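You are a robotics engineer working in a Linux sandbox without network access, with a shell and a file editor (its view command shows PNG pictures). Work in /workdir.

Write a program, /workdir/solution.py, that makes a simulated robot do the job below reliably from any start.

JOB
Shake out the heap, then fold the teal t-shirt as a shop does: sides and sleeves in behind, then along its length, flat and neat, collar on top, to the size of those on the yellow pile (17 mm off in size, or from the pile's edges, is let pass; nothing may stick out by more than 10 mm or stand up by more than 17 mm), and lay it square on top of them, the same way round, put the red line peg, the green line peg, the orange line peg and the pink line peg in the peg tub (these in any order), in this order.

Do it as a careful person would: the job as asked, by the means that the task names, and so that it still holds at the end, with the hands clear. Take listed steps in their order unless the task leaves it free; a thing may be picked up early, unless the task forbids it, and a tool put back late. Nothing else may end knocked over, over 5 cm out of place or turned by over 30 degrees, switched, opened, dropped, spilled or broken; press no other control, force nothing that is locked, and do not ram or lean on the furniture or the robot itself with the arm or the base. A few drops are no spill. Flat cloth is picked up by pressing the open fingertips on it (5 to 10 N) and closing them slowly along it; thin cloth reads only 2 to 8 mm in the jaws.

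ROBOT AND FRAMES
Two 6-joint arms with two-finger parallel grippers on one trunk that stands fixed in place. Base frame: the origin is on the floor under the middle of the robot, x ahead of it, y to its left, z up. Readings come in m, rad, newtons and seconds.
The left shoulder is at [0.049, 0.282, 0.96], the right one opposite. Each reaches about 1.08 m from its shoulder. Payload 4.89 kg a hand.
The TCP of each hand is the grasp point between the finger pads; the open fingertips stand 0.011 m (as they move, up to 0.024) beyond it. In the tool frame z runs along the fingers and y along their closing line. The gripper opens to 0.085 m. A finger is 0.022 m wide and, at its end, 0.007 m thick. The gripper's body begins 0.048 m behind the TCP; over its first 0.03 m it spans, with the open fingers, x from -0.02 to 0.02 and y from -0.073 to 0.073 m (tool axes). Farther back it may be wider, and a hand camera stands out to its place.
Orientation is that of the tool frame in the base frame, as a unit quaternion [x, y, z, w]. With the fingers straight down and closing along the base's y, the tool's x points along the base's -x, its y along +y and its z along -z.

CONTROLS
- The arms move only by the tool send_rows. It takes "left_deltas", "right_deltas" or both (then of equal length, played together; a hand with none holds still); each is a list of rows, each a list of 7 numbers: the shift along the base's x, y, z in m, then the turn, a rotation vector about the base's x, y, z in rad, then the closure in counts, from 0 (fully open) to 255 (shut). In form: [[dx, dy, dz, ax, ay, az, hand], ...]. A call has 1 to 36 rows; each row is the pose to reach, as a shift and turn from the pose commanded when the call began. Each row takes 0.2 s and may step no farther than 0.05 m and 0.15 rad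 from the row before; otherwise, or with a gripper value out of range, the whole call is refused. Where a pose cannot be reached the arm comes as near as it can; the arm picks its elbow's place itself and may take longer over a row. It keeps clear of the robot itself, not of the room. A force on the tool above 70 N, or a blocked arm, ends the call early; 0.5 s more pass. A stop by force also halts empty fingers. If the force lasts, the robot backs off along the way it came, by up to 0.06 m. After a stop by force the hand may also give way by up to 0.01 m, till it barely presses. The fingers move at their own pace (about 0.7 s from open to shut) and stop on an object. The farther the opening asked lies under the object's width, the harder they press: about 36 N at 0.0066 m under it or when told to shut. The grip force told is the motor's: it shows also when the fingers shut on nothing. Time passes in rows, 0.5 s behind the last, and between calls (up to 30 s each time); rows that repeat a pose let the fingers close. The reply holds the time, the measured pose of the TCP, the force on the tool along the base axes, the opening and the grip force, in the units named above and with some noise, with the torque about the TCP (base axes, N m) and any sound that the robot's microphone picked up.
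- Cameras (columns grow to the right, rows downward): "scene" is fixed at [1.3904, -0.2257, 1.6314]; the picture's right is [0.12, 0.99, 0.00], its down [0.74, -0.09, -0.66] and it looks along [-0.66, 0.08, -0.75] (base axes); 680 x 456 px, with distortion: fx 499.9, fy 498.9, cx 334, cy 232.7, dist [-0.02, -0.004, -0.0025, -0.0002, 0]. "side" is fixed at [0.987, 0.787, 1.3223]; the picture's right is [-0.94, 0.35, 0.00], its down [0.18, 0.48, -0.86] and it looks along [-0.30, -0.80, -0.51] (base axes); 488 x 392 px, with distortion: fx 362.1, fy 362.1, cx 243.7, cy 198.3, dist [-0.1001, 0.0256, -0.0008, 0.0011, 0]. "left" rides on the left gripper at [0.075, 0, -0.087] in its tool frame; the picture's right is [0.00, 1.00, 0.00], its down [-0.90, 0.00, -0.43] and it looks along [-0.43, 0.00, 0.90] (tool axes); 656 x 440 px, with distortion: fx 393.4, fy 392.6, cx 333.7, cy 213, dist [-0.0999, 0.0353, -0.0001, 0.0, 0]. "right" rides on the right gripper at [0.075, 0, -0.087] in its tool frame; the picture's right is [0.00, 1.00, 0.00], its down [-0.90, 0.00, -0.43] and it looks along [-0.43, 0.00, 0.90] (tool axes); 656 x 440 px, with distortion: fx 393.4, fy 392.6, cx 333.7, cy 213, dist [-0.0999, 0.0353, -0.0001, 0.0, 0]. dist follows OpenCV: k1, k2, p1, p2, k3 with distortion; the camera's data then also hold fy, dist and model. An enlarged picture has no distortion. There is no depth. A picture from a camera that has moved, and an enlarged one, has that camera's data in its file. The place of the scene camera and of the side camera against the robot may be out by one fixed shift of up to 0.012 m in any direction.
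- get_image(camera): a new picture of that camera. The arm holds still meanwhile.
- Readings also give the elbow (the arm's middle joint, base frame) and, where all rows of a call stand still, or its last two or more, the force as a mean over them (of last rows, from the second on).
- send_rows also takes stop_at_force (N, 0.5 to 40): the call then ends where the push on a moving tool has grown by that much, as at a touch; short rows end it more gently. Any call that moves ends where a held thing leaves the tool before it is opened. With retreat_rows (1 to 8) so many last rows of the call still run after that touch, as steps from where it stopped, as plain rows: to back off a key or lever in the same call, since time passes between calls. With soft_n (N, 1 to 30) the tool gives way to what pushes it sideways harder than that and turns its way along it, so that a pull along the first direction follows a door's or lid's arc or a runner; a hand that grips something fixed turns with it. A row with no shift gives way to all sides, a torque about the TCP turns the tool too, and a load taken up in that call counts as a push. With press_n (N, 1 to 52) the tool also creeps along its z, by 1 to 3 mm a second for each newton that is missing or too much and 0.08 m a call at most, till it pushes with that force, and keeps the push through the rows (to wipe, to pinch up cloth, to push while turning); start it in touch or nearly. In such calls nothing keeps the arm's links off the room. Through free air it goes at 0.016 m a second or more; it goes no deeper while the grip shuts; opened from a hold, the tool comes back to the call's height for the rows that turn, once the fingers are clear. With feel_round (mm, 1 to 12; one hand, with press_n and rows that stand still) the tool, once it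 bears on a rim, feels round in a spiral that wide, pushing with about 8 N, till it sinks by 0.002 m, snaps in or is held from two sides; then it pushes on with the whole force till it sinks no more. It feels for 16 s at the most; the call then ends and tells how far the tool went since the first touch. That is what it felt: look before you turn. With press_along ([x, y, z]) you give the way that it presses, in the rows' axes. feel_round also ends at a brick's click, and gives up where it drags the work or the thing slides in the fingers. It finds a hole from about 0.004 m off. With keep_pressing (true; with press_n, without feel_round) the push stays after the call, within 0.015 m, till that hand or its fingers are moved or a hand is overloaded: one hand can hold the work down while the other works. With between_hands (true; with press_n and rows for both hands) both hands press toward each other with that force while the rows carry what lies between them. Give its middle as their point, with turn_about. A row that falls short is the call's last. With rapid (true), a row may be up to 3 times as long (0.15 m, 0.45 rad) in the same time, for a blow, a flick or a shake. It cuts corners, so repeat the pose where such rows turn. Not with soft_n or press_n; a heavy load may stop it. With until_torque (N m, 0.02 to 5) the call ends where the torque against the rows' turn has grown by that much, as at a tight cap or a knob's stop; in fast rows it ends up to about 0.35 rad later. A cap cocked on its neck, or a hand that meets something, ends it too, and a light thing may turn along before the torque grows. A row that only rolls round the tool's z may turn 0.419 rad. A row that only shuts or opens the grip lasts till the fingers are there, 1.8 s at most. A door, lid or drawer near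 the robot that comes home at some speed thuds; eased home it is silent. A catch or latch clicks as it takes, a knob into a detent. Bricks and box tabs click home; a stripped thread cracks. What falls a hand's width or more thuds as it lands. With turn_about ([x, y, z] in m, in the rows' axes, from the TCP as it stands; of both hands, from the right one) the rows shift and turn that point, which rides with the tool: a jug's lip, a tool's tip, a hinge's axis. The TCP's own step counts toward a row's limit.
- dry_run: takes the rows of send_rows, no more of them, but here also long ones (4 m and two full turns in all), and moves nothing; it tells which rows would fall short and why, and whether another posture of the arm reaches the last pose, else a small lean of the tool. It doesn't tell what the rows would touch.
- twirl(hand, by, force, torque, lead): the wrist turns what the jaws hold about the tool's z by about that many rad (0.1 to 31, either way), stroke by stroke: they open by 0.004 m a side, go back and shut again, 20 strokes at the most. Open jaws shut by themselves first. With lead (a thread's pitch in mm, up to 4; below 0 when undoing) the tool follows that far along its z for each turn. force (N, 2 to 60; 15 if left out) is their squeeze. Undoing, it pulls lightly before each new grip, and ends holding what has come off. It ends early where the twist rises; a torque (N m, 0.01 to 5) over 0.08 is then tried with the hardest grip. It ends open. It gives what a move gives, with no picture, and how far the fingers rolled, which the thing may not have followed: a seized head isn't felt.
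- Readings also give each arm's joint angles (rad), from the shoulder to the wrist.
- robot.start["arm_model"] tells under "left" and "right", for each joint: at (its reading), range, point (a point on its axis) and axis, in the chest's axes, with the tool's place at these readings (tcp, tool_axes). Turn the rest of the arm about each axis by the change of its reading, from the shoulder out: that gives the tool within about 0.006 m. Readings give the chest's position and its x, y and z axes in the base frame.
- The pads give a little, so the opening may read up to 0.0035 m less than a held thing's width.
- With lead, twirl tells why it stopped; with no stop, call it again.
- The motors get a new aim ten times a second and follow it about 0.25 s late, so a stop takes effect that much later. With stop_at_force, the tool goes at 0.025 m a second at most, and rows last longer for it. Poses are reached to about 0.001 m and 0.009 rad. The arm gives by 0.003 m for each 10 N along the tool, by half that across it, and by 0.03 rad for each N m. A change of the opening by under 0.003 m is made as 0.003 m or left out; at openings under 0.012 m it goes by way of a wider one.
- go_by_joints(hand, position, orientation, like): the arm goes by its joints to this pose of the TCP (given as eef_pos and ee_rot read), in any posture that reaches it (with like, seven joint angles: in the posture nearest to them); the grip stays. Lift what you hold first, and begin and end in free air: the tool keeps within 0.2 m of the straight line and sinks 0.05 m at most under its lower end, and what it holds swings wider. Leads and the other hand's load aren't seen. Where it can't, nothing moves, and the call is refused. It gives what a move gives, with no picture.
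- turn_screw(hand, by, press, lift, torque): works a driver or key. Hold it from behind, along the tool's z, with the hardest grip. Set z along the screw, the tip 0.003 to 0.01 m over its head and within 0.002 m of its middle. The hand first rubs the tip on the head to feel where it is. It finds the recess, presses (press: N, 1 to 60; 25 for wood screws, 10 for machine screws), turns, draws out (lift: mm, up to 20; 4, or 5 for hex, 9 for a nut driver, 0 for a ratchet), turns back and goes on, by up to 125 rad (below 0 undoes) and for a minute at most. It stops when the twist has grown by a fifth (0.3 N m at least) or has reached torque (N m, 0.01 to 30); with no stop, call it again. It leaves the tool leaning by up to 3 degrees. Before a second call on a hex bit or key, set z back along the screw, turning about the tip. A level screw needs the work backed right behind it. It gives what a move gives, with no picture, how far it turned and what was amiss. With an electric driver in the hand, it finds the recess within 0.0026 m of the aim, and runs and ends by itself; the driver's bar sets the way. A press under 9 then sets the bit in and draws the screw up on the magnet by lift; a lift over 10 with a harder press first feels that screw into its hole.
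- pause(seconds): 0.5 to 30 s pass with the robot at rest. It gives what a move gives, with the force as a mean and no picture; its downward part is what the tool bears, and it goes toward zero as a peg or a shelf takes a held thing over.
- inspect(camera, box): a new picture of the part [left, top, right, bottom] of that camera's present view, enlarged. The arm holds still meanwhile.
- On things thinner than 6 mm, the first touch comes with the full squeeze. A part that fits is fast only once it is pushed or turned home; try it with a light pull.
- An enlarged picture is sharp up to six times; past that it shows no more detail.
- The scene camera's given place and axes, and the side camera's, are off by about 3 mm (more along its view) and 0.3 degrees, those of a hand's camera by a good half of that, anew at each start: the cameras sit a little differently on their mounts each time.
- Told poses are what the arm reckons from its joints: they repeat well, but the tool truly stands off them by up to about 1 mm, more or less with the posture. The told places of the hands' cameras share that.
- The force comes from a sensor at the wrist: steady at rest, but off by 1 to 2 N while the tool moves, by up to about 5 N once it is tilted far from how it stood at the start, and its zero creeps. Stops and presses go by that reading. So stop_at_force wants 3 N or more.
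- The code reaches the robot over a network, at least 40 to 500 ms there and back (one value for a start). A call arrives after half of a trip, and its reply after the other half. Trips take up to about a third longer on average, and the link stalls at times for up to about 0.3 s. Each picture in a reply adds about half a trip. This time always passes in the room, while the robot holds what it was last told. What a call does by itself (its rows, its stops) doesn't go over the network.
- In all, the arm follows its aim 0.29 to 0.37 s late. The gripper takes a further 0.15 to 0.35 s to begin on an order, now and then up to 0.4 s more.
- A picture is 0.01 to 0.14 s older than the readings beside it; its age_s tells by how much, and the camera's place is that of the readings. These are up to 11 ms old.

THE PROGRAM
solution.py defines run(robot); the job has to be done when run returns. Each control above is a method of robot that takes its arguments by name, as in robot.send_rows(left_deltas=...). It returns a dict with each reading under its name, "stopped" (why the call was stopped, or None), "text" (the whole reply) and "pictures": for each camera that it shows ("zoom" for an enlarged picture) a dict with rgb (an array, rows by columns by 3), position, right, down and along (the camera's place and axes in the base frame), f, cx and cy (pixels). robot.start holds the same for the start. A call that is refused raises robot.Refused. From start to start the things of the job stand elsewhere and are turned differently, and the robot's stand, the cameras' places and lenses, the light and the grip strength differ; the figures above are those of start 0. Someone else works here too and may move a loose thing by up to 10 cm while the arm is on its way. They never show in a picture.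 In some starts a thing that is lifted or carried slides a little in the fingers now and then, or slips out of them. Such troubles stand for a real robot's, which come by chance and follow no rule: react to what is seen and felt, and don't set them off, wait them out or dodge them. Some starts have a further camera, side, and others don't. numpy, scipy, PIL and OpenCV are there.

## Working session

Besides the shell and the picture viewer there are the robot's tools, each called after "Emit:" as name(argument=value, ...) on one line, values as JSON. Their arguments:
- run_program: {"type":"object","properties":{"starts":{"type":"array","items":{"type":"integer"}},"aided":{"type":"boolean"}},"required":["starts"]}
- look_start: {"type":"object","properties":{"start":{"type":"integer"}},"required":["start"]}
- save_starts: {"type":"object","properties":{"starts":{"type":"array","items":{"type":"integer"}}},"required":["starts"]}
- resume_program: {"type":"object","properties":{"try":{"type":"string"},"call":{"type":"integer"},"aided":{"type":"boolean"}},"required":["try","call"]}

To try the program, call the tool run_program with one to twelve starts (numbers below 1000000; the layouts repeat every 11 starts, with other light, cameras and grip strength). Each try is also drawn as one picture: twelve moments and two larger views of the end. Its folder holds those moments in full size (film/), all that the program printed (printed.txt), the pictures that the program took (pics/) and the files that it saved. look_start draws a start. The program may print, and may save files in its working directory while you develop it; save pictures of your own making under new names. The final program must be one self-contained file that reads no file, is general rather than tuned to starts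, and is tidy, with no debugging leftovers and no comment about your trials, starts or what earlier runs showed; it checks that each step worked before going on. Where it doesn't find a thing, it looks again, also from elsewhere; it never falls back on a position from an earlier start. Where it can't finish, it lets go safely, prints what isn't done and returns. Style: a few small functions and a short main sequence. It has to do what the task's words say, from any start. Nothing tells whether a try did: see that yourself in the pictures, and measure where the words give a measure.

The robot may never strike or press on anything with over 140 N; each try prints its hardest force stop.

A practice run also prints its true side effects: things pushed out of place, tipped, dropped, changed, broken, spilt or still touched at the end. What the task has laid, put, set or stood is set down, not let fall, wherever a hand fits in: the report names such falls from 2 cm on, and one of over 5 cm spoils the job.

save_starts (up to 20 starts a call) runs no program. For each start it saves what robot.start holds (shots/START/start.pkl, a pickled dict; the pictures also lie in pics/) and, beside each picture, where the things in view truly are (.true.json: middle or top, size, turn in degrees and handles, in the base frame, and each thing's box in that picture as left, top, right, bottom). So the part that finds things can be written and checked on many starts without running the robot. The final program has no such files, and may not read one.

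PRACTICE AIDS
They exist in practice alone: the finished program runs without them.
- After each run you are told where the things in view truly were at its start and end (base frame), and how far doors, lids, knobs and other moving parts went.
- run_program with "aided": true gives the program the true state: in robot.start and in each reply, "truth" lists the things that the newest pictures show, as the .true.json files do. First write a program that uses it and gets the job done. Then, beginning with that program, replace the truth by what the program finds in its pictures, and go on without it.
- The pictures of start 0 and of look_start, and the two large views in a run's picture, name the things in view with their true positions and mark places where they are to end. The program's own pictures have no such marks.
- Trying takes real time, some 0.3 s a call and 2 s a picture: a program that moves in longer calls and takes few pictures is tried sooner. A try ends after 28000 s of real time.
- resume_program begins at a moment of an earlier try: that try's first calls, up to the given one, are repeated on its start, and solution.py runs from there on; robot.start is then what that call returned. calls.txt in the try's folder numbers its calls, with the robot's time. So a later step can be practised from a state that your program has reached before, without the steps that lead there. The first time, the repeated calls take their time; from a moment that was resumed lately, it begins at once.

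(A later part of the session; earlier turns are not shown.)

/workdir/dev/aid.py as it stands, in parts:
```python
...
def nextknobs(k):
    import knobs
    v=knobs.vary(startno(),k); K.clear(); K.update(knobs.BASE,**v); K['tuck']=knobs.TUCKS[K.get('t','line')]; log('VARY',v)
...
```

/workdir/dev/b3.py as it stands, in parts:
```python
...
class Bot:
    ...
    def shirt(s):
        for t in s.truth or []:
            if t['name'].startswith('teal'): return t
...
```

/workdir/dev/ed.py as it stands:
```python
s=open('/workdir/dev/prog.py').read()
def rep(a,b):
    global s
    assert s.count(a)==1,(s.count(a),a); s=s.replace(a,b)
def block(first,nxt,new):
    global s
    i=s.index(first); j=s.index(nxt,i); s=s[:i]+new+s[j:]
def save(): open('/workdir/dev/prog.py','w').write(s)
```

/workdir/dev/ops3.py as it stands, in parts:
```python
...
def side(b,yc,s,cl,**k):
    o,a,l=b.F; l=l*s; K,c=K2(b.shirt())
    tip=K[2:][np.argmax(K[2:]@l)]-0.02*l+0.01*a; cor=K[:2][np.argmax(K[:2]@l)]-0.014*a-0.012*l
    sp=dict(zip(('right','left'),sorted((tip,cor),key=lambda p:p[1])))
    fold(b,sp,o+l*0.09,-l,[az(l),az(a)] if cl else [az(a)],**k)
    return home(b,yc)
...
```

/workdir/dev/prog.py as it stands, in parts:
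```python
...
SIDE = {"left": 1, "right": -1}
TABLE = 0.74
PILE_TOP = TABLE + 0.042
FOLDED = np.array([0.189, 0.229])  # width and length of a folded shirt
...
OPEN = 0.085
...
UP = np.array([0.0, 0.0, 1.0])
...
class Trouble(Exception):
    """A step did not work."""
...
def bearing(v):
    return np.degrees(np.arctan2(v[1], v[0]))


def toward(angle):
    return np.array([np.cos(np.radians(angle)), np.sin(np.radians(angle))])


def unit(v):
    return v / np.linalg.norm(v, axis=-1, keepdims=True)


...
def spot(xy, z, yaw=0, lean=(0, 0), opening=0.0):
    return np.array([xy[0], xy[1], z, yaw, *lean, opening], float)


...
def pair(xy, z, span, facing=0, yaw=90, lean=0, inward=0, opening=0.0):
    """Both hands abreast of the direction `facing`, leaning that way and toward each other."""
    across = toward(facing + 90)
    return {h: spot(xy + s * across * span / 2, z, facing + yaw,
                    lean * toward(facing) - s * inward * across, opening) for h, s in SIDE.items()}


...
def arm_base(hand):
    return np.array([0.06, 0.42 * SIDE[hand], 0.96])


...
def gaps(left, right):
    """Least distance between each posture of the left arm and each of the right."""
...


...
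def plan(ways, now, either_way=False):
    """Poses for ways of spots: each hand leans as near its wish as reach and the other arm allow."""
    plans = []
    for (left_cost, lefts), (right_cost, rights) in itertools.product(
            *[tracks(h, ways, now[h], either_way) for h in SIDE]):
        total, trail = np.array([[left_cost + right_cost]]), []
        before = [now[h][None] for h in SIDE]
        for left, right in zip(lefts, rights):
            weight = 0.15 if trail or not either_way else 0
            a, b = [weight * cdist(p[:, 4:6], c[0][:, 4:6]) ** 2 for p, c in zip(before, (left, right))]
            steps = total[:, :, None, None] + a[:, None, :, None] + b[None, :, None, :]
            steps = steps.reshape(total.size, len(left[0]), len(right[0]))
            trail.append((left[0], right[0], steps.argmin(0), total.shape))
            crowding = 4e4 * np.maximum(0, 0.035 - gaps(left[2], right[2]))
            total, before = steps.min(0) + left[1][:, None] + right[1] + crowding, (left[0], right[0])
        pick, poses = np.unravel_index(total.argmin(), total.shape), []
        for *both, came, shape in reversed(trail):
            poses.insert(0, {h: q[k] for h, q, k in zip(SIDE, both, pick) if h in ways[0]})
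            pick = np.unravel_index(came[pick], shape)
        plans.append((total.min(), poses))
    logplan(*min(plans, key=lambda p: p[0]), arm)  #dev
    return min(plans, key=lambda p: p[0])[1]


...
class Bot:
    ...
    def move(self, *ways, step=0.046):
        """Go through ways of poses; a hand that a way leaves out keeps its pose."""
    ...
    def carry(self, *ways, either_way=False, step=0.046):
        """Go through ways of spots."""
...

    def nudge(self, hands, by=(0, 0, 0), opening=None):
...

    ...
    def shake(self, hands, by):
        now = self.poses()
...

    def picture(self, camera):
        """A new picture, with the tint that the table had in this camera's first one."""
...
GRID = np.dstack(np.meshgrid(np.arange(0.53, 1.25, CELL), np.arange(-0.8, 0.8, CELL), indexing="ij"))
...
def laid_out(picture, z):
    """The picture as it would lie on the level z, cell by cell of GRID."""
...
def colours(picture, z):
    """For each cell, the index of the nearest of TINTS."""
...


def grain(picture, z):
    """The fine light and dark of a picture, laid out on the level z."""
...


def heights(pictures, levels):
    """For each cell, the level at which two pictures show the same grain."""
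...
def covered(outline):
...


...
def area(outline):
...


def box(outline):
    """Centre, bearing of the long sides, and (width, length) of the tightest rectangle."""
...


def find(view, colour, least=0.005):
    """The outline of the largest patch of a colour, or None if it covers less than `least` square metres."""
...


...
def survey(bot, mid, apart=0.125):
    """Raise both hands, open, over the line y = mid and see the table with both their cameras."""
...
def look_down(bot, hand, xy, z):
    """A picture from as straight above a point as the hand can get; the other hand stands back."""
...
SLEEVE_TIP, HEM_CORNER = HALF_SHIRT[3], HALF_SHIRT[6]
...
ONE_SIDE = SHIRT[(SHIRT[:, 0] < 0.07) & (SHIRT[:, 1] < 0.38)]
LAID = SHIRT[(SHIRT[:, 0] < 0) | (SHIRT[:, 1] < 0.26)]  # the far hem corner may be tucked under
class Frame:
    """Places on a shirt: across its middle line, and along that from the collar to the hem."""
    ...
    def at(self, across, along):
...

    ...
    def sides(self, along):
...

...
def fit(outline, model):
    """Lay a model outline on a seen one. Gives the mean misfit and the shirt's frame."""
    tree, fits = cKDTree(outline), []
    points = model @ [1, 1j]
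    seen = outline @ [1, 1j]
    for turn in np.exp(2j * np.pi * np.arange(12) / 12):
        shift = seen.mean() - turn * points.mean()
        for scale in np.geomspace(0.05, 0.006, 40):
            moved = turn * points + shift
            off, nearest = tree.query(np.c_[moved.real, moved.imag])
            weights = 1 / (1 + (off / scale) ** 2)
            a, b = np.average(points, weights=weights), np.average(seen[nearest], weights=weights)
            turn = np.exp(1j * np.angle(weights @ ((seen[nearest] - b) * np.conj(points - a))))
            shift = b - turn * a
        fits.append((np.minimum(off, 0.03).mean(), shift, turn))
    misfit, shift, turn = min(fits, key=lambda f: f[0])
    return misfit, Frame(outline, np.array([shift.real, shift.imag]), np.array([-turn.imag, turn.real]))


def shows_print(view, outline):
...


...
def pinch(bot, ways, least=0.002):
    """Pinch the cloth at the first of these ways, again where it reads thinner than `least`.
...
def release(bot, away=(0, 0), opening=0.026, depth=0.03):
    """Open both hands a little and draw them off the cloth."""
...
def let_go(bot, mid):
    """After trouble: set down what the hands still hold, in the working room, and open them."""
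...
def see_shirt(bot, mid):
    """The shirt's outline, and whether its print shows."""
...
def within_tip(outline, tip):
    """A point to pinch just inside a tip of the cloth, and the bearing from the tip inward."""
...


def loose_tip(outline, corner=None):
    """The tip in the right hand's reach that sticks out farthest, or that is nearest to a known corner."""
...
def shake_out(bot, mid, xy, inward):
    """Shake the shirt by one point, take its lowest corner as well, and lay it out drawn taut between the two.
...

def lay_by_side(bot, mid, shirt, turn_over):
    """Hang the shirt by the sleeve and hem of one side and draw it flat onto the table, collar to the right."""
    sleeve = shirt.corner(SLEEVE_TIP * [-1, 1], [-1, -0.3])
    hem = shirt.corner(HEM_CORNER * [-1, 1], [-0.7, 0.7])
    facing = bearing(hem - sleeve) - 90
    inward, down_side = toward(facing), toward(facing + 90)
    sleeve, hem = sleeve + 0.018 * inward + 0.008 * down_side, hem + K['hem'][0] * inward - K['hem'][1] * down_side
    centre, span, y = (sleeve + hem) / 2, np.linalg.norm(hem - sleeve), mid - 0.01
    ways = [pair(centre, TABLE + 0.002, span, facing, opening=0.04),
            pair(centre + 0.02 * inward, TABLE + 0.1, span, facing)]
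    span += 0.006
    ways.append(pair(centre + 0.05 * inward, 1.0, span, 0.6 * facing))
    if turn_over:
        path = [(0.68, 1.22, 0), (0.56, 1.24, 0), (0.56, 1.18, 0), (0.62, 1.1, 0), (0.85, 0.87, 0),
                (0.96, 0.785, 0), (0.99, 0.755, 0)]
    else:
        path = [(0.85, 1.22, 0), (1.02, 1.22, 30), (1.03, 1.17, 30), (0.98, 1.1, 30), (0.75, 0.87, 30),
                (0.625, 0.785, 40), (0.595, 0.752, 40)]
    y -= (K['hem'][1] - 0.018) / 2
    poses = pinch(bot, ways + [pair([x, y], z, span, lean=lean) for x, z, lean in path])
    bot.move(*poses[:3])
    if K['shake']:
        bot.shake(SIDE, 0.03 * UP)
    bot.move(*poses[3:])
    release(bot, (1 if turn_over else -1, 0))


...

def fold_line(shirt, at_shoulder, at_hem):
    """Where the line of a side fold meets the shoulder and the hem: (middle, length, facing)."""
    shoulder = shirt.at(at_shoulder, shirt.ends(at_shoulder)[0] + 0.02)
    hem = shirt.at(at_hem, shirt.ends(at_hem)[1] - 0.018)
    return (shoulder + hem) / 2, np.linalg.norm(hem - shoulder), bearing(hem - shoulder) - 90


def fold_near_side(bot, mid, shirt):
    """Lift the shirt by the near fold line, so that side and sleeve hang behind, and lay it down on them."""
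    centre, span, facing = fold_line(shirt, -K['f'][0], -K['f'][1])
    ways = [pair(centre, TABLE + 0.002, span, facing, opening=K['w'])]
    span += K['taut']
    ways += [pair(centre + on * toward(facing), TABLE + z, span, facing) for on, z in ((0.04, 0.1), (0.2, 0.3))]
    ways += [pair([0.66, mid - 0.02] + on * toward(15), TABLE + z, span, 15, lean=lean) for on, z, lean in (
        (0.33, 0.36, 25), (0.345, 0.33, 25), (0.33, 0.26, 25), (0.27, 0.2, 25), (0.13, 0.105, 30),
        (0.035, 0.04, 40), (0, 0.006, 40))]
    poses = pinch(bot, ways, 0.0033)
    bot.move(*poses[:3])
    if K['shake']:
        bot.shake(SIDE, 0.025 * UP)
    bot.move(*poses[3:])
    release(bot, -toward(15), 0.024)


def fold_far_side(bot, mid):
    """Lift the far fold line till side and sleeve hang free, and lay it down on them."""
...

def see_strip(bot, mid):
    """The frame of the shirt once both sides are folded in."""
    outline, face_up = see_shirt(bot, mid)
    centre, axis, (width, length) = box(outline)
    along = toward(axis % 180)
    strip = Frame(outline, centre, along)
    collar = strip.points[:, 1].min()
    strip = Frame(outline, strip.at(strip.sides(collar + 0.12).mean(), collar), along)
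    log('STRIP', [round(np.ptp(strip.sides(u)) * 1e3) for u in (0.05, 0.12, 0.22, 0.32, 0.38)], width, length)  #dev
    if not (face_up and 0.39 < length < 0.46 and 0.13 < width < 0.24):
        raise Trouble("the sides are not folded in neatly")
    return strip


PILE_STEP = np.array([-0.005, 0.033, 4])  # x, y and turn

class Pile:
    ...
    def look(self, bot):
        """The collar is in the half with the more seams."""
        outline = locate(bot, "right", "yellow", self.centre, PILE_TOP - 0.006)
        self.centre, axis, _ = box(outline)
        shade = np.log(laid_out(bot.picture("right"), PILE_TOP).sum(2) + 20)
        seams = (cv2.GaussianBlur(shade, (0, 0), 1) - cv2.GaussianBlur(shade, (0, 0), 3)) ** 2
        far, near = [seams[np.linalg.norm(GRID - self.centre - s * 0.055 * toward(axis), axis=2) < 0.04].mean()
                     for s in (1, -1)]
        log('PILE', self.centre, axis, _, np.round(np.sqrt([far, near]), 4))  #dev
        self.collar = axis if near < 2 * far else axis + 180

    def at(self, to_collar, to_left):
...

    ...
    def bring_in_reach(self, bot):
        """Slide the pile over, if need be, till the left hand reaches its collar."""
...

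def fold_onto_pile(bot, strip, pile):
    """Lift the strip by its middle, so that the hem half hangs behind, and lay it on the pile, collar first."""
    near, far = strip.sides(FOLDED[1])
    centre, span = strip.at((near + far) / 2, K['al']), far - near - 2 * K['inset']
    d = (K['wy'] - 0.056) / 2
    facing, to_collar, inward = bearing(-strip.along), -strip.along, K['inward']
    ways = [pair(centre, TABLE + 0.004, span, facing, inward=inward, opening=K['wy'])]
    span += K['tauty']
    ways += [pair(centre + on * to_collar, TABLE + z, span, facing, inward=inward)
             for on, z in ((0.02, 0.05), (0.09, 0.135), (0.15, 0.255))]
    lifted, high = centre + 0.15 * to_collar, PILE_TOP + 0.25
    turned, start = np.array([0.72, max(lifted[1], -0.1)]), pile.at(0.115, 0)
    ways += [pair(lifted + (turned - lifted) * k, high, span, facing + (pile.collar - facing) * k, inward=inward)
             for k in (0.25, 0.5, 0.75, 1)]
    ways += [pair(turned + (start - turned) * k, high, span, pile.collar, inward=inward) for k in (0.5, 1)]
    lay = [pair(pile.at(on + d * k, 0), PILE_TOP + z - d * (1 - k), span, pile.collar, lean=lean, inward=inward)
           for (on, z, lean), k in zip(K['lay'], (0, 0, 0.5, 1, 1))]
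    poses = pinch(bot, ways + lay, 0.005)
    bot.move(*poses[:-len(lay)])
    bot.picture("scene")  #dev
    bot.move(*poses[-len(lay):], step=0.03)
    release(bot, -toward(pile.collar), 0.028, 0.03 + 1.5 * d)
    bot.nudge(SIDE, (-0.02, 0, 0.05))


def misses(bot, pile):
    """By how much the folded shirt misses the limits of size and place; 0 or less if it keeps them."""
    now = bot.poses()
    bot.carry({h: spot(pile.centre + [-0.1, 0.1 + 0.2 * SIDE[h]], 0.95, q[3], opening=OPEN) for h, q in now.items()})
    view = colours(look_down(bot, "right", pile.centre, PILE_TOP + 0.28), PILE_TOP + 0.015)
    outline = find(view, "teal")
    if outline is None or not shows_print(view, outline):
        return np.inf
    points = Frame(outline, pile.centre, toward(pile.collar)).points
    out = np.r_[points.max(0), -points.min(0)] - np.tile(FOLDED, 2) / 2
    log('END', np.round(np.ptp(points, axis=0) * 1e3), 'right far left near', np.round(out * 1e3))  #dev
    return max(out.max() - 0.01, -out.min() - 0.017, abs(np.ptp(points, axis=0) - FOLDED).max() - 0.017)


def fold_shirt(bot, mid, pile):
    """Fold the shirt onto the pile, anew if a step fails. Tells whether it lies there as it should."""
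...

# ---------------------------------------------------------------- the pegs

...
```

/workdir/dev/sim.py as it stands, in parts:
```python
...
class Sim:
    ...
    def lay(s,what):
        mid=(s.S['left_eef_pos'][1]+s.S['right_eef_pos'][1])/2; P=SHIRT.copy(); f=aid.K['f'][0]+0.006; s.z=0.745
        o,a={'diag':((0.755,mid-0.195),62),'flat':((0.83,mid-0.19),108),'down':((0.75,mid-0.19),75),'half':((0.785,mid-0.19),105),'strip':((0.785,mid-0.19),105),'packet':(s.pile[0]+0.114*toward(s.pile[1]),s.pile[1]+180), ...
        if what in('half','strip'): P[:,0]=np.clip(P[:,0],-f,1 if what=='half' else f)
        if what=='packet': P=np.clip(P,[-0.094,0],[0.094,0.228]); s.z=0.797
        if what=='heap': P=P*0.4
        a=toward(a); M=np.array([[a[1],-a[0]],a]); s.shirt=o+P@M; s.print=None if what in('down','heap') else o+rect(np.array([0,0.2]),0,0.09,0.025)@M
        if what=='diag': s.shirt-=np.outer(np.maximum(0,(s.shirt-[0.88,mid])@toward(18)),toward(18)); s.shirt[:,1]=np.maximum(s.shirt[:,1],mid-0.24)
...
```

```bash
cd /workdir; cp dev/prog.py dev/prog_019.py; cp dev/knobs.py dev/knobs_019.py; cat > /tmp/t/e4.py <<'E'
exec(open('/workdir/dev/ed.py').read())
block('def lay_by_side(','def fold_line(','''def lay_by_side(bot, mid, upper, lower, turn_over):
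    """Hang the shirt by two points of its near side and draw it flat onto the table, collar to the right."""
    centre, span, facing = (upper + lower) / 2, np.linalg.norm(lower - upper), bearing(lower - upper) - 90
    ways = [pair(centre, TABLE + 0.002, span, facing, opening=0.04),
            pair(centre + 0.02 * toward(facing), TABLE + 0.1, span, facing)]
    span += 0.006
    ways.append(pair(centre + 0.05 * toward(facing), 1.0, span, 0.6 * facing))
    if turn_over:
        path = [(0.68, 1.22, 0), (0.56, 1.24, 0), (0.56, 1.18, 0), (0.62, 1.1, 0), (0.85, 0.87, 0),
                (0.96, 0.785, 0), (0.99, 0.755, 0)]
    else:
        path = [(0.85, 1.22, 0), (1.02, 1.22, 30), (1.03, 1.17, 30), (0.98, 1.1, 30), (0.75, 0.87, 30),
                (0.625, 0.785, 40), (0.595, 0.752, 40)]
    poses = pinch(bot, ways + [pair([x, mid - 0.02], z, span, lean=lean) for x, z, lean in path])
    bot.move(*poses[:3])
    bot.shake(SIDE, 0.03 * UP)
    bot.move(*poses[3:])
    release(bot, (1 if turn_over else -1, 0))


def sleeve_and_hem(shirt):
    """Where to pinch the near side of a shirt that lies open there."""
    sleeve = shirt.corner(SLEEVE_TIP * [-1, 1], [-1, -0.3])
    hem = shirt.corner(HEM_CORNER * [-1, 1], [-0.7, 0.7])
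    down_side = unit(hem - sleeve)
    inward = toward(bearing(down_side) - 90)
    return sleeve + 0.018 * inward + 0.008 * down_side, hem + 0.011 * inward - 0.04 * down_side


def as_strip(outline):
    """The frame of a shirt that lies lengthwise with its near side folded in, or None."""
    centre, axis, (_, length) = box(outline)
    along = toward(axis % 180)
    strip = Frame(outline, centre - along * length / 2, along)
    if 0.39 < length < 0.47 and 70 < axis % 180 < 135:
        near = np.array([strip.sides(u)[0] for u in (0.07, 0.22, 0.37)])
        if abs(near @ [0.5, -1, 0.5]) < 0.025 and np.ptp(near) < 0.05:
            return strip
    return None


def spread(bot, mid):
    """Get the shirt to lie open, face up, collar to the right. Gives its frame."""
    lays, corner = 0, None
    for _ in range(12):
        outline, face_up = see_shirt(bot, mid)
        (whole, shirt), (one, side), strip = fit(outline, LAID), fit(outline, ONE_SIDE), as_strip(outline)
        other, mirrored = fit(outline, ONE_SIDE * [-1, 1])
        log('FIT', np.round([whole, one, other], 4), face_up, shirt.origin, bearing(shirt.along), bearing(side.along))  #dev
        lays += 1
        if whole < 0.007 and face_up and area(outline) > 0.118 and 85 < bearing(shirt.along) < 125:
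            return shirt
        if one < 0.006 and 15 < bearing(side.along) < 130 and lays < 4:
            lay_by_side(bot, mid, *sleeve_and_hem(side), turn_over=not face_up)
        elif strip and face_up and lays < 2:
            log('OPEN')  #dev
            lay_by_side(bot, mid, *[strip.at(strip.sides(u)[0] + 0.013, u) for u in (0.065, 0.385)], turn_over=True)
        else:
            holds = [(frame.at(s * 0.19, 0.1), bearing(-s * frame.across))
                     for misfit, frame, s in ((one, side, -1), (other, mirrored, 1)) if misfit < 0.006]
            holds = [h for h in holds if np.linalg.norm(h[0] - arm_base("right")[:2]) < 1.0]
            hold = holds[0] if holds else within_tip(outline, loose_tip(outline, corner))
            log('TIP', *hold, len(holds))  #dev
            lays, corner = 1, shake_out(bot, mid, *hold)
    raise Trouble("the shirt does not lie open")


''')
rep('''pair([0.66, mid - 0.02] + on * toward(15)''','''pair([0.645, mid - 0.02] + on * toward(15)''')
rep('''    if K['shake']:
        bot.shake(SIDE, 0.025 * UP)
''','''    bot.shake(SIDE, 0.025 * UP)
''')
block('def see_strip(','PILE_STEP = ','''def see_strip(bot, mid):
    """The frame of the shirt once both sides are folded in."""
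    outline, face_up = see_shirt(bot, mid)
    strip = as_strip(outline)
    log('STRIP', strip and [round(np.ptp(strip.sides(u)) * 1e3) for u in (0.05, 0.12, 0.22, 0.32, 0.38)], box(outline)[2])  #dev
    if not (strip and face_up and 0.13 < box(outline)[2][0] < 0.24):
        raise Trouble("the sides are not folded in neatly")
    return strip


''')
block('def fold_onto_pile(','# ---------------------------------------------------------------- the pegs','''def fold_onto_pile(bot, strip, pile):
    """Lift the strip by its middle, so that the hem half hangs behind, and lay it on the pile, collar first.

    The hands lean further toward each other while it hangs, which keeps the side folds from opening.
    """
    near, far = strip.sides(FOLDED[1])
    centre, span = strip.at((near + far) / 2, K['al']), far - near - 2 * K['inset']
    d = (K['wy'] - 0.056) / 2
    facing, to_collar, (a, b) = bearing(-strip.along), -strip.along, K['inward']
    ways = [pair(centre, TABLE + 0.004, span, facing, inward=a, opening=K['wy'])]
    span += K['tauty']
    ways += [pair(centre + on * to_collar - [back, 0], TABLE + z, span, facing, inward=min(a + 11 * k, b))
             for on, back, z, k in ((0.02, 0, 0.05, 0), (0.08, 0.01, 0.135, 1), (0.12, 0.035, 0.255, 1))]
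    lifted, high = centre + 0.12 * to_collar - [0.035, 0], PILE_TOP + 0.25
    turned, start = np.array([0.7, max(lifted[1], -0.1)]), pile.at(0.115, 0)
    ways += [pair(lifted + (turned - lifted) * k, high, span, facing + (pile.collar - facing) * k,
                  inward=min(a + 11 * j, b)) for k, j in ((0.25, 1), (0.5, 2), (0.75, 2), (1, 3))]
    ways += [pair(turned + (start - turned) * k, high, span, pile.collar, inward=b) for k in (0.5, 1)]
    lay = [pair(pile.at(on + d * k, 0), PILE_TOP + z - d * (1 - k), span, pile.collar, lean=lean,
                inward=b if k < 1 else a + 11)
           for (on, z, lean), k in zip(K['lay'], (0, 0, 0.5, 1, 1))]
    poses = pinch(bot, ways + lay, 0.005)
    bot.move(*poses[:-len(lay)])
    bot.move(*poses[-len(lay):], step=0.03)
    release(bot, -toward(pile.collar), 0.028, 0.03 + 1.5 * d)
    bot.nudge(SIDE, (-0.02, 0, 0.05))


def take_off_pile(bot, mid, pile):
    """Lift the folded shirt by its shoulders and draw it out as a strip in the working room."""
    span, facing, end = 0.12, -72, np.array([0.78, mid - 0.15])
    ways = [pair(pile.at(0.068, 0), PILE_TOP + 0.02, span, pile.collar, inward=22, opening=0.05)]
    ways += [pair(pile.at(on, 0), PILE_TOP + z, span + 0.008, pile.collar, inward=22)
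             for on, z in ((0.04, 0.1), (-0.05, 0.28), (-0.05, 0.43))]
    ways += [pair(end - back * toward(facing), TABLE + z, span + 0.008, turn, inward=22) for back, z, turn in (
        (0.2, 0.47, facing / 2), (0.38, 0.43, facing), (0.38, 0.36, facing), (0.34, 0.29, facing),
        (0.15, 0.12, facing), (0.035, 0.035, facing), (0, 0.008, facing))]
    bot.move(*pinch(bot, ways))
    release(bot, toward(facing))


def misses(bot, pile):
    """By how much the folded shirt misses the limits of size, place and height; 0 or less if it keeps them."""
    now = bot.poses()
    bot.carry({h: spot(pile.centre + [-0.1, 0.1 + 0.2 * SIDE[h]], 0.95, q[3], opening=OPEN) for h, q in now.items()})
    log('VIEWS', *pile.centre, pile.collar)  #dev
    pictures = [look_down(bot, "right", pile.centre + [0.03, 0.06 * s], PILE_TOP + 0.29) for s in (1, -1)]
    view = np.where(GRID[..., 1] > pile.centre[1], *[colours(p, PILE_TOP + 0.012) for p in pictures])
    outline = find(view, "teal")
    if outline is None or not shows_print(view, outline):
        return np.inf
    points = Frame(outline, pile.centre, toward(pile.collar)).points
    out = np.r_[points.max(0), -points.min(0)] - np.tile(FOLDED, 2) / 2
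    inner = cv2.erode(covered(outline), np.ones((13, 13), np.uint8)) > 0
    top = np.percentile(heights(pictures, PILE_TOP + np.arange(0, 0.07, 0.002))[inner], 97) + 0.003 - PILE_TOP
    log('END', np.round(np.ptp(points, axis=0) * 1e3), 'right far left near', np.round(out * 1e3), 'top', round(top * 1e3))  #dev
    return max(out.max() - 0.01, -out.min() - 0.017, abs(np.ptp(points, axis=0) - FOLDED).max() - 0.017, top - 0.038)


def fold_shirt(bot, mid, pile):
    """Fold the shirt onto the pile, anew if a step fails. Tells whether it lies there as it should."""
    miss = np.inf
    for _ in range(K['tries']):
        nextknobs(_)  #dev
        try:
            if miss < 0.04:
                miss = np.inf
                take_off_pile(bot, mid, pile)
            fold_near_side(bot, mid, spread(bot, mid))
            fold_far_side(bot, mid)
            survey(bot, mid)
            pile.look(bot)
            pile.bring_in_reach(bot)
            fold_onto_pile(bot, see_strip(bot, mid), pile)
            miss = misses(bot, pile)
            if miss <= 0 and not K.get('again'):
                return True
        except Trouble as trouble:
            print("Folding:", trouble)
            log('TROUBLE', trouble)  #dev
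            let_go(bot, mid)
    return False


''')
block('''        shade = np.log(laid_out(bot.picture("right"), PILE_TOP)''','''        far, near = [seams''','''        seams = cv2.GaussianBlur(grain(bot.picture("right"), PILE_TOP), (0, 0), 0.8) ** 2
''')
save()
E
python3 /tmp/t/e4.py; cat > dev/knobs.py <<'E'
TUCKS=dict(
 line=[(0.02,0.04,0),(0.085,0.11,0),(0.165,0.175,0),(0.16,0.148,10),(0.13,0.118,20),(0.08,0.075,30),(0.03,0.034,40),(0.0,0.006,40)],
 back=[(0.02,0.04,0),(0.085,0.11,0),(0.165,0.172,0),(0.225,0.16,0),(0.215,0.135,10),(0.16,0.115,20),(0.09,0.085,30),(0.035,0.04,40),(0,0.006,40)])
BASE=dict(f=(0.082,0.084),W=(0.156,0.158),w=0.046,taut=0.012,t='back',inset=0.045,wy=0.056,al=0.229,tauty=0.008,inward=(22,44),tries=2,again=1,pegs=0,
 lay=((0.115,0.215,22),(0.1,0.195,22),(0.005,0.125,33),(-0.066,0.05,44),(-0.089,0.015,44)))
def vary(n,k):
    i=(n+2*k)%4
    wy,al=[(0.056,0.229),(0.07,0.227)][(n//4+k)%2]
    return dict(inward=[(22,33),(22,44),(11,33),(11,44)][i],wy=wy,al=al)
E
sed -i "s/s.script=script or .*; s.closed=set()/s.script=script or ['diag','flat','half','strip','packet','strip','down','diag','flat','half','strip','packet']; s.closed=set()/; s/'down':((0.75,mid-0.19),75)/'down':((0.88,mid-0.21),90)/; s/if what=='packet': P=/if what=='down': P[:,0]=np.clip(P[:,0],-1,f)\n        if what=='packet': P=/" dev/sim.py
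cd /tmp/t; rm -f log.txt; time python3 /workdir/dev/sim.py 740 741 742 743 744 745 746 747 748 749 750; grep -E '^(=====|UNR|CLO|Tra|TRO|END|OPEN|TIP)' log.txt | cut -c1-110
```

```text
===== 740
TIP [ 0.91552652 -0.41593659] 49.90025592617602 0
END [189. 231.] right far left near [-0. -1. -0.  3.] top 71
OPEN
TIP [0.74863773 0.23294222] -45.81041670175185 0
UNREACH 0.039
END [189. 232.] right far left near [-0. -1.  0.  3.] top 71
=====T 381 11 [] (array([ 0.726, -0.279]), -13.0)
===== 741
TIP [ 0.93755837 -0.33596346] 49.7865818827207 0
END [189. 229.] right far left near [ 0. -0.  0. -0.] top 71
OPEN
TIP [0.66272721 0.00737383] 9.24512387000465 0
END [189. 229.] right far left near [-0. -1.  0.  1.] top 71
=====T 359 10 [] (array([ 0.7 , -0.21]), 4.0)
===== 742
TIP [ 0.92797887 -0.32514826] 31.114457793655763 0
UNREACH 0.005
END [189. 229.] right far left near [-0.  1.  0. -0.] top 71
OPEN
TIP [0.66273841 0.0413043 ] 9.05297277843796 0
UNREACH 0.005
END [189. 230.] right far left near [-0.  1.  0.  0.] top 71
=====T 379 9 [] (array([ 0.699, -0.179]), -6.0)
===== 743
TIP [ 0.92393782 -0.42472318] 55.35656456728252 0
END [189. 229.] right far left near [-0.  1.  0. -0.] top 71
OPEN
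TIP [0.74836086 0.16867793] -46.85472793093377 0
END [189. 229.] right far left near [ 0. -1. -0.  0.] top 71
=====T 345 10 [] (array([ 0.706, -0.416]), 8.0)
===== 744
TIP [ 0.95918974 -0.45549925] 43.67065492496444 0
END [189. 229.] right far left near [ 0. -1. -0.  1.] top 71
OPEN
TIP [0.74836086 0.16867793] -46.85472793093377 0
END [189. 229.] right far left near [ 0.  0. -0.  0.] top 71
=====T 363 10 [] (array([ 0.72, -0.38]), 6.0)
===== 745
TIP [ 0.93222094 -0.51355981] 29.81173748539931 0
END [189. 229.] right far left near [-0. -1.  0.  0.] top 71
OPEN
TIP [0.74836086 0.15267793] -46.85472793093377 0
END [189. 229.] right far left near [-0. -1.  0.  0.] top 71
=====T 360 10 [] (array([ 0.702, -0.345]), 4.0)
===== 746
TIP [ 0.90130964 -0.39162589] 43.1948351013045 0
END [189. 229.] right far left near [ 0. -1. -1.  1.] top 71
OPEN
TIP [0.74836086 0.22667793] -46.85472793093382 0
UNREACH 0.034
END [189. 229.] right far left near [-0. -1. -0.  1.] top 71
=====T 383 10 [] (array([ 0.717, -0.303]), 25.0)
===== 747
TIP [ 0.91525842 -0.51157154] 43.398599635883734 0
END [189. 229.] right far left near [ 0.  0.  0. -0.] top 71
OPEN
TIP [0.74836198 0.09067898] -46.85055614015589 0
END [189. 229.] right far left near [ 0. -0.  0.  1.] top 71
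=====T 364 10 [] (array([ 0.691, -0.411]), 1.0)
===== 748
TIP [ 0.89264297 -0.46814414] 10.580249656846288 0
END [189. 229.] right far left near [ 0. -0. -0.  0.] top 71
OPEN
TIP [0.74836198 0.09067898] -46.85055614015589 0
END [189. 229.] right far left near [-0.  0. -0.  0.] top 71
=====T 368 11 [] (array([ 0.71797498, -0.51715651]), np.float64(-5.190961837768555))
===== 749
TIP [ 0.96957263 -0.36791124] 42.1360352099597 0
END [189. 230.] right far left near [ 0. -0.  0.  1.] top 71
OPEN
TIP [ 0.94133018 -0.06697348] 134.31183307729623 0
UNREACH 0.031
END [189. 230.] right far left near [ 0. -0.  0.  1.] top 71
=====T 376 10 [] (array([ 0.746, -0.199]), 3.0)
===== 750
TIP [ 0.966228   -0.43267139] 39.39743239122729 0
END [189. 232.] right far left near [-0.  0.  0.  2.] top 71
OPEN
TIP [0.74836086 0.23067793] -46.85472793093407 0
UNREACH 0.037
END [189. 231.] right far left near [ 0.  0. -0.  2.] top 71
=====T 381 10 [] (array([ 0.72 , -0.287]), -12.0)
real	1m51.620s
user	1m50.446s
sys	0m3.977s
```

```bash
cd /tmp/t; grep -E '^(FIT|OPEN|TIP|STRIP)' log.txt | head -12 | cut -c1-150; grep -n "'down'" /workdir/dev/sim.py | cut -c1-200; awk '/===== 744/,/=====T/' log.txt | grep PLAN | awk 'length>330' | sed -E 's/[-0-9]+\/([-0-9]+\/[-0-9]+)/\1/g' | cut -c1-330
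```

```text
FIT [0.0235 0.0176 0.0176] False [ 0.78225281 -0.34481696] -53.74298716886842 -54.79595060819179
TIP [ 0.91552652 -0.41593659] 49.90025592617602 0
FIT [0.0112 0.0009 0.0118] True [ 0.75247417 -0.13442865] 61.529171184404035 62.12379769745001
FIT [0.0013 0.0009 0.0009] True [ 0.83024881 -0.14428889] 108.01244131260303 108.05956890869415
FIT2 0.001260914215881492 [ 0.78169508 -0.15105315] 104.85230727816064
STRIP [176, 176, 175, 175, 174] [0.17656933 0.41439861]
FIT [0.0174 0.0159 0.016 ] True [0.62202797 0.11875178] -76.28530925818357 43.840383294593984
OPEN
FIT [0.0099 0.0117 0.0143] False [ 0.87846674 -0.16493074] 89.64292886021788 81.82881955947127
TIP [0.74863773 0.23294222] -45.81041670175185 0
FIT [0.0112 0.0009 0.0118] True [ 0.75247417 -0.13442865] 61.529171184404035 62.12379769745001
FIT [0.0013 0.0009 0.0009] True [ 0.83024881 -0.14428889] 108.01244131260303 108.05956890869415
20:        s.script=script or ['diag','flat','half','strip','packet','strip','down','diag','flat','half','strip','packet']; s.closed=set()
23:        o,a={'diag':((0.755,mid-0.195),62),'flat':((0.83,mid-0.19),108),'down':((0.88,mid-0.21),90),'half':((0.785,mid-0.19),105),'strip':((0.785,mid-0.19),105),'packet':(s.pile[0]+0.114*toward(s.p
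25:        if what=='down': P[:,0]=np.clip(P[:,0],-1,f)
28:        a=toward(a); M=np.array([[a[1],-a[0]],a]); s.shirt=o+P@M; s.print=None if what in('down','heap') else o+rect(np.array([0,0.2]),0,0.09,0.025)@M
PLAN 2169 {'left': '0/-22 0/-22 0/-22 0/-22 -11/-22 -33/-22 -22/-33 0/-33 0/-33 0/-33 -11/-33 -44/-44 -44/-33 -33/-33 -33/-33 -44/-33 -44/-33', 'right': '0/22 0/22 0/22 0/22 0/33 0/33 0/33 0/33 0/33 0/33 0/33 0/33 -22/33 -22/33 -33/33 -44/33 -44/33'}
PLAN 2472 {'left': '0/11 0/11 0/11 11/11 22/22 33/22 11/22 0/33 0/33 0/33 11/33 44/44 44/33 33/33 33/33 44/22 44/22', 'right': '0/11 0/22 0/22 11/11 0/22 0/22 0/22 0/33 0/33 0/33 0/33 0/33 -22/33 -22/33 -33/33 -44/22 -44/22'}
```

```bash
cd /workdir; cat > /tmp/t/e5.py <<'E'
exec(open('/workdir/dev/ed.py').read())
rep('''0.035 - gaps(left[2], right[2])''','''0.026 - gaps(left[2], right[2])''')
rep('''    for turn in np.exp(2j * np.pi * np.arange(12) / 12):
        shift = seen.mean() - turn * points.mean()
''','''    for turn, centre in itertools.product(np.exp(2j * np.pi * np.arange(12) / 12),
                                          (points.mean(), points.mean() / 2 + 0.1j, 0.2j)):
        shift = seen.mean() - turn * centre
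''')
rep("np.geomspace(0.05, 0.006, 40)","np.geomspace(0.05, 0.006, 30)")
save()
E
python3 /tmp/t/e5.py; cd /tmp/t; rm -f log.txt; time python3 /workdir/dev/sim.py 740 741 742 743 744 745 746 747 748 749 750; grep -E '^(UNR|CLO|Tra|TRO|OPEN|TIP|=====T)' log.txt | cut -c1-13 | tr '\n' ' '; python3 - <<'E'
import ast
for l in open('log.txt'):
    if l.startswith('===== '): print('\n',l[6:-1],end=' ')
    if l.startswith('PLAN') and len(l)>330:
        p=ast.literal_eval(l.split(' ',2)[2]); a,b=[[abs(int(q.split('/')[2]))//11 for q in p[h].split()[2:]] for h in p]; print(p['left'].split('/')[0],''.join(map(str,a)),''.join(map(str,b)),end=' | ')
E
```

```text
TIP [ 0.91552 OPEN =====T 358 12 TIP [ 0.93755 OPEN =====T 339 12 TIP [ 0.92797 UNREACH 0.005 OPEN UNREACH 0.005 =====T 359 11 TIP [ 0.92393 OPEN =====T 322 12 TIP [ 0.95918 OPEN =====T 340 12 TIP [ 0.93222 OPEN =====T 338 12 TIP [ 0.90130 OPEN =====T 360 12 TIP [ 0.91525 OPEN =====T 341 11 TIP [ 0.89264 OPEN =====T 346 11 TIP [ 0.96957 OPEN =====T 357 12 TIP [ 0.96622 OPEN =====T 358 12 
 740 14 223333333333333 223333333333333 | -165 112223333333322 212223333333322 | 
 741 14 222234444444433 223334444444433 | -165 112223344444422 222223344444422 | 
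 742 -165 112223333333322 222223333333322 | 14 223233333333333 223333333333333 | 
 743 -165 112223344444422 212223344444422 | 14 222234444444433 223334444444433 | 
 744 14 222233333433333 223333333333333 | -165 112223333433322 212223333333322 | 
 745 14 222234444444433 223334444444433 | -165 112223344444422 212223344444422 | 
 746 -165 112223333333322 212223333333322 | 14 223233333333333 223333333333333 | 
 747 -165 112223344444422 212223344444422 | -165 122234444544433 223334444444433 | 
 748 -165 122233333443333 223333333333333 | -165 112223333444322 212223333333322 | 
 749 14 222234444444433 223334444444433 | -165 112223344444422 222223344444422 | 
 750 -165 112223333433322 212223333333322 | 14 223333333433333 223333333333333 | 
real	2m7.311s
user	2m7.665s
sys	0m3.680s
```

```bash
cd /workdir; sed -i 's/pair(\[0.645, mid - 0.02\]/pair([0.635, mid - 0.02]/' dev/prog.py; python3 - <<'E'
s=open('/workdir/dev/knobs.py').read(); s=s[:s.index('def vary')]+'''def vary(n,k):
    wy,al=[(0.056,0.229),(0.07,0.227)][(n//3+k)%2]
    return dict(inward=(22,[33,44,55][(n+k)%3]),wy=wy,al=al)
'''
open('/workdir/dev/knobs.py','w').write(s)
E
sed -i "s/'strip':((0.785,mid-0.19),105)/'strip':((0.77,mid-0.19),105)/; s/'half':((0.785,mid-0.19),105)/'half':((0.76,mid-0.19),105)/" dev/sim.py
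cat > /tmp/t/tilts.py <<'E'
import ast,sys
for l in open(sys.argv[1]):
    if l.startswith('===== '): print('\n',l[6:-1],end=' ')
    if l.startswith('PLAN') and len(l)>330:
        p=ast.literal_eval(l.split(' ',2)[2]); a,b=[[abs(int(q.split('/')[2]))//11 for q in p[h].split()[2:]] for h in p]; print(p['left'].split('/')[0],''.join(map(str,a)),''.join(map(str,b)),end=' | ')
E
cd /tmp/t; rm -f log.txt; python3 /workdir/dev/sim.py 742 743 746 747 748 749; grep -E '^(UNR|CLO|Tra|TRO)' log.txt | cut -c1-13 | tr '\n' ' '; python3 tilts.py log.txt; cp /workdir/dev/prog.py /workdir/solution.py
```

```text
UNREACH 0.005 UNREACH 0.005 
 742 14 223334444444433 223334444444433 | 14 223334455555533 223334455555533 | 
 743 14 222234455555533 223334455555533 | 14 223233333443333 223333333333333 | 
 746 14 223334455555533 223334455555533 | 14 223333333333333 223333333333333 | 
 747 14 222233333333333 223333333333333 | 14 222234444544433 223334444444433 | 
 748 14 222234444544433 223334444444433 | 14 222234455555533 223334455555533 | 
 749 14 223334455555533 223334455555533 | 14 223333333333333 223333333333333 | 
```

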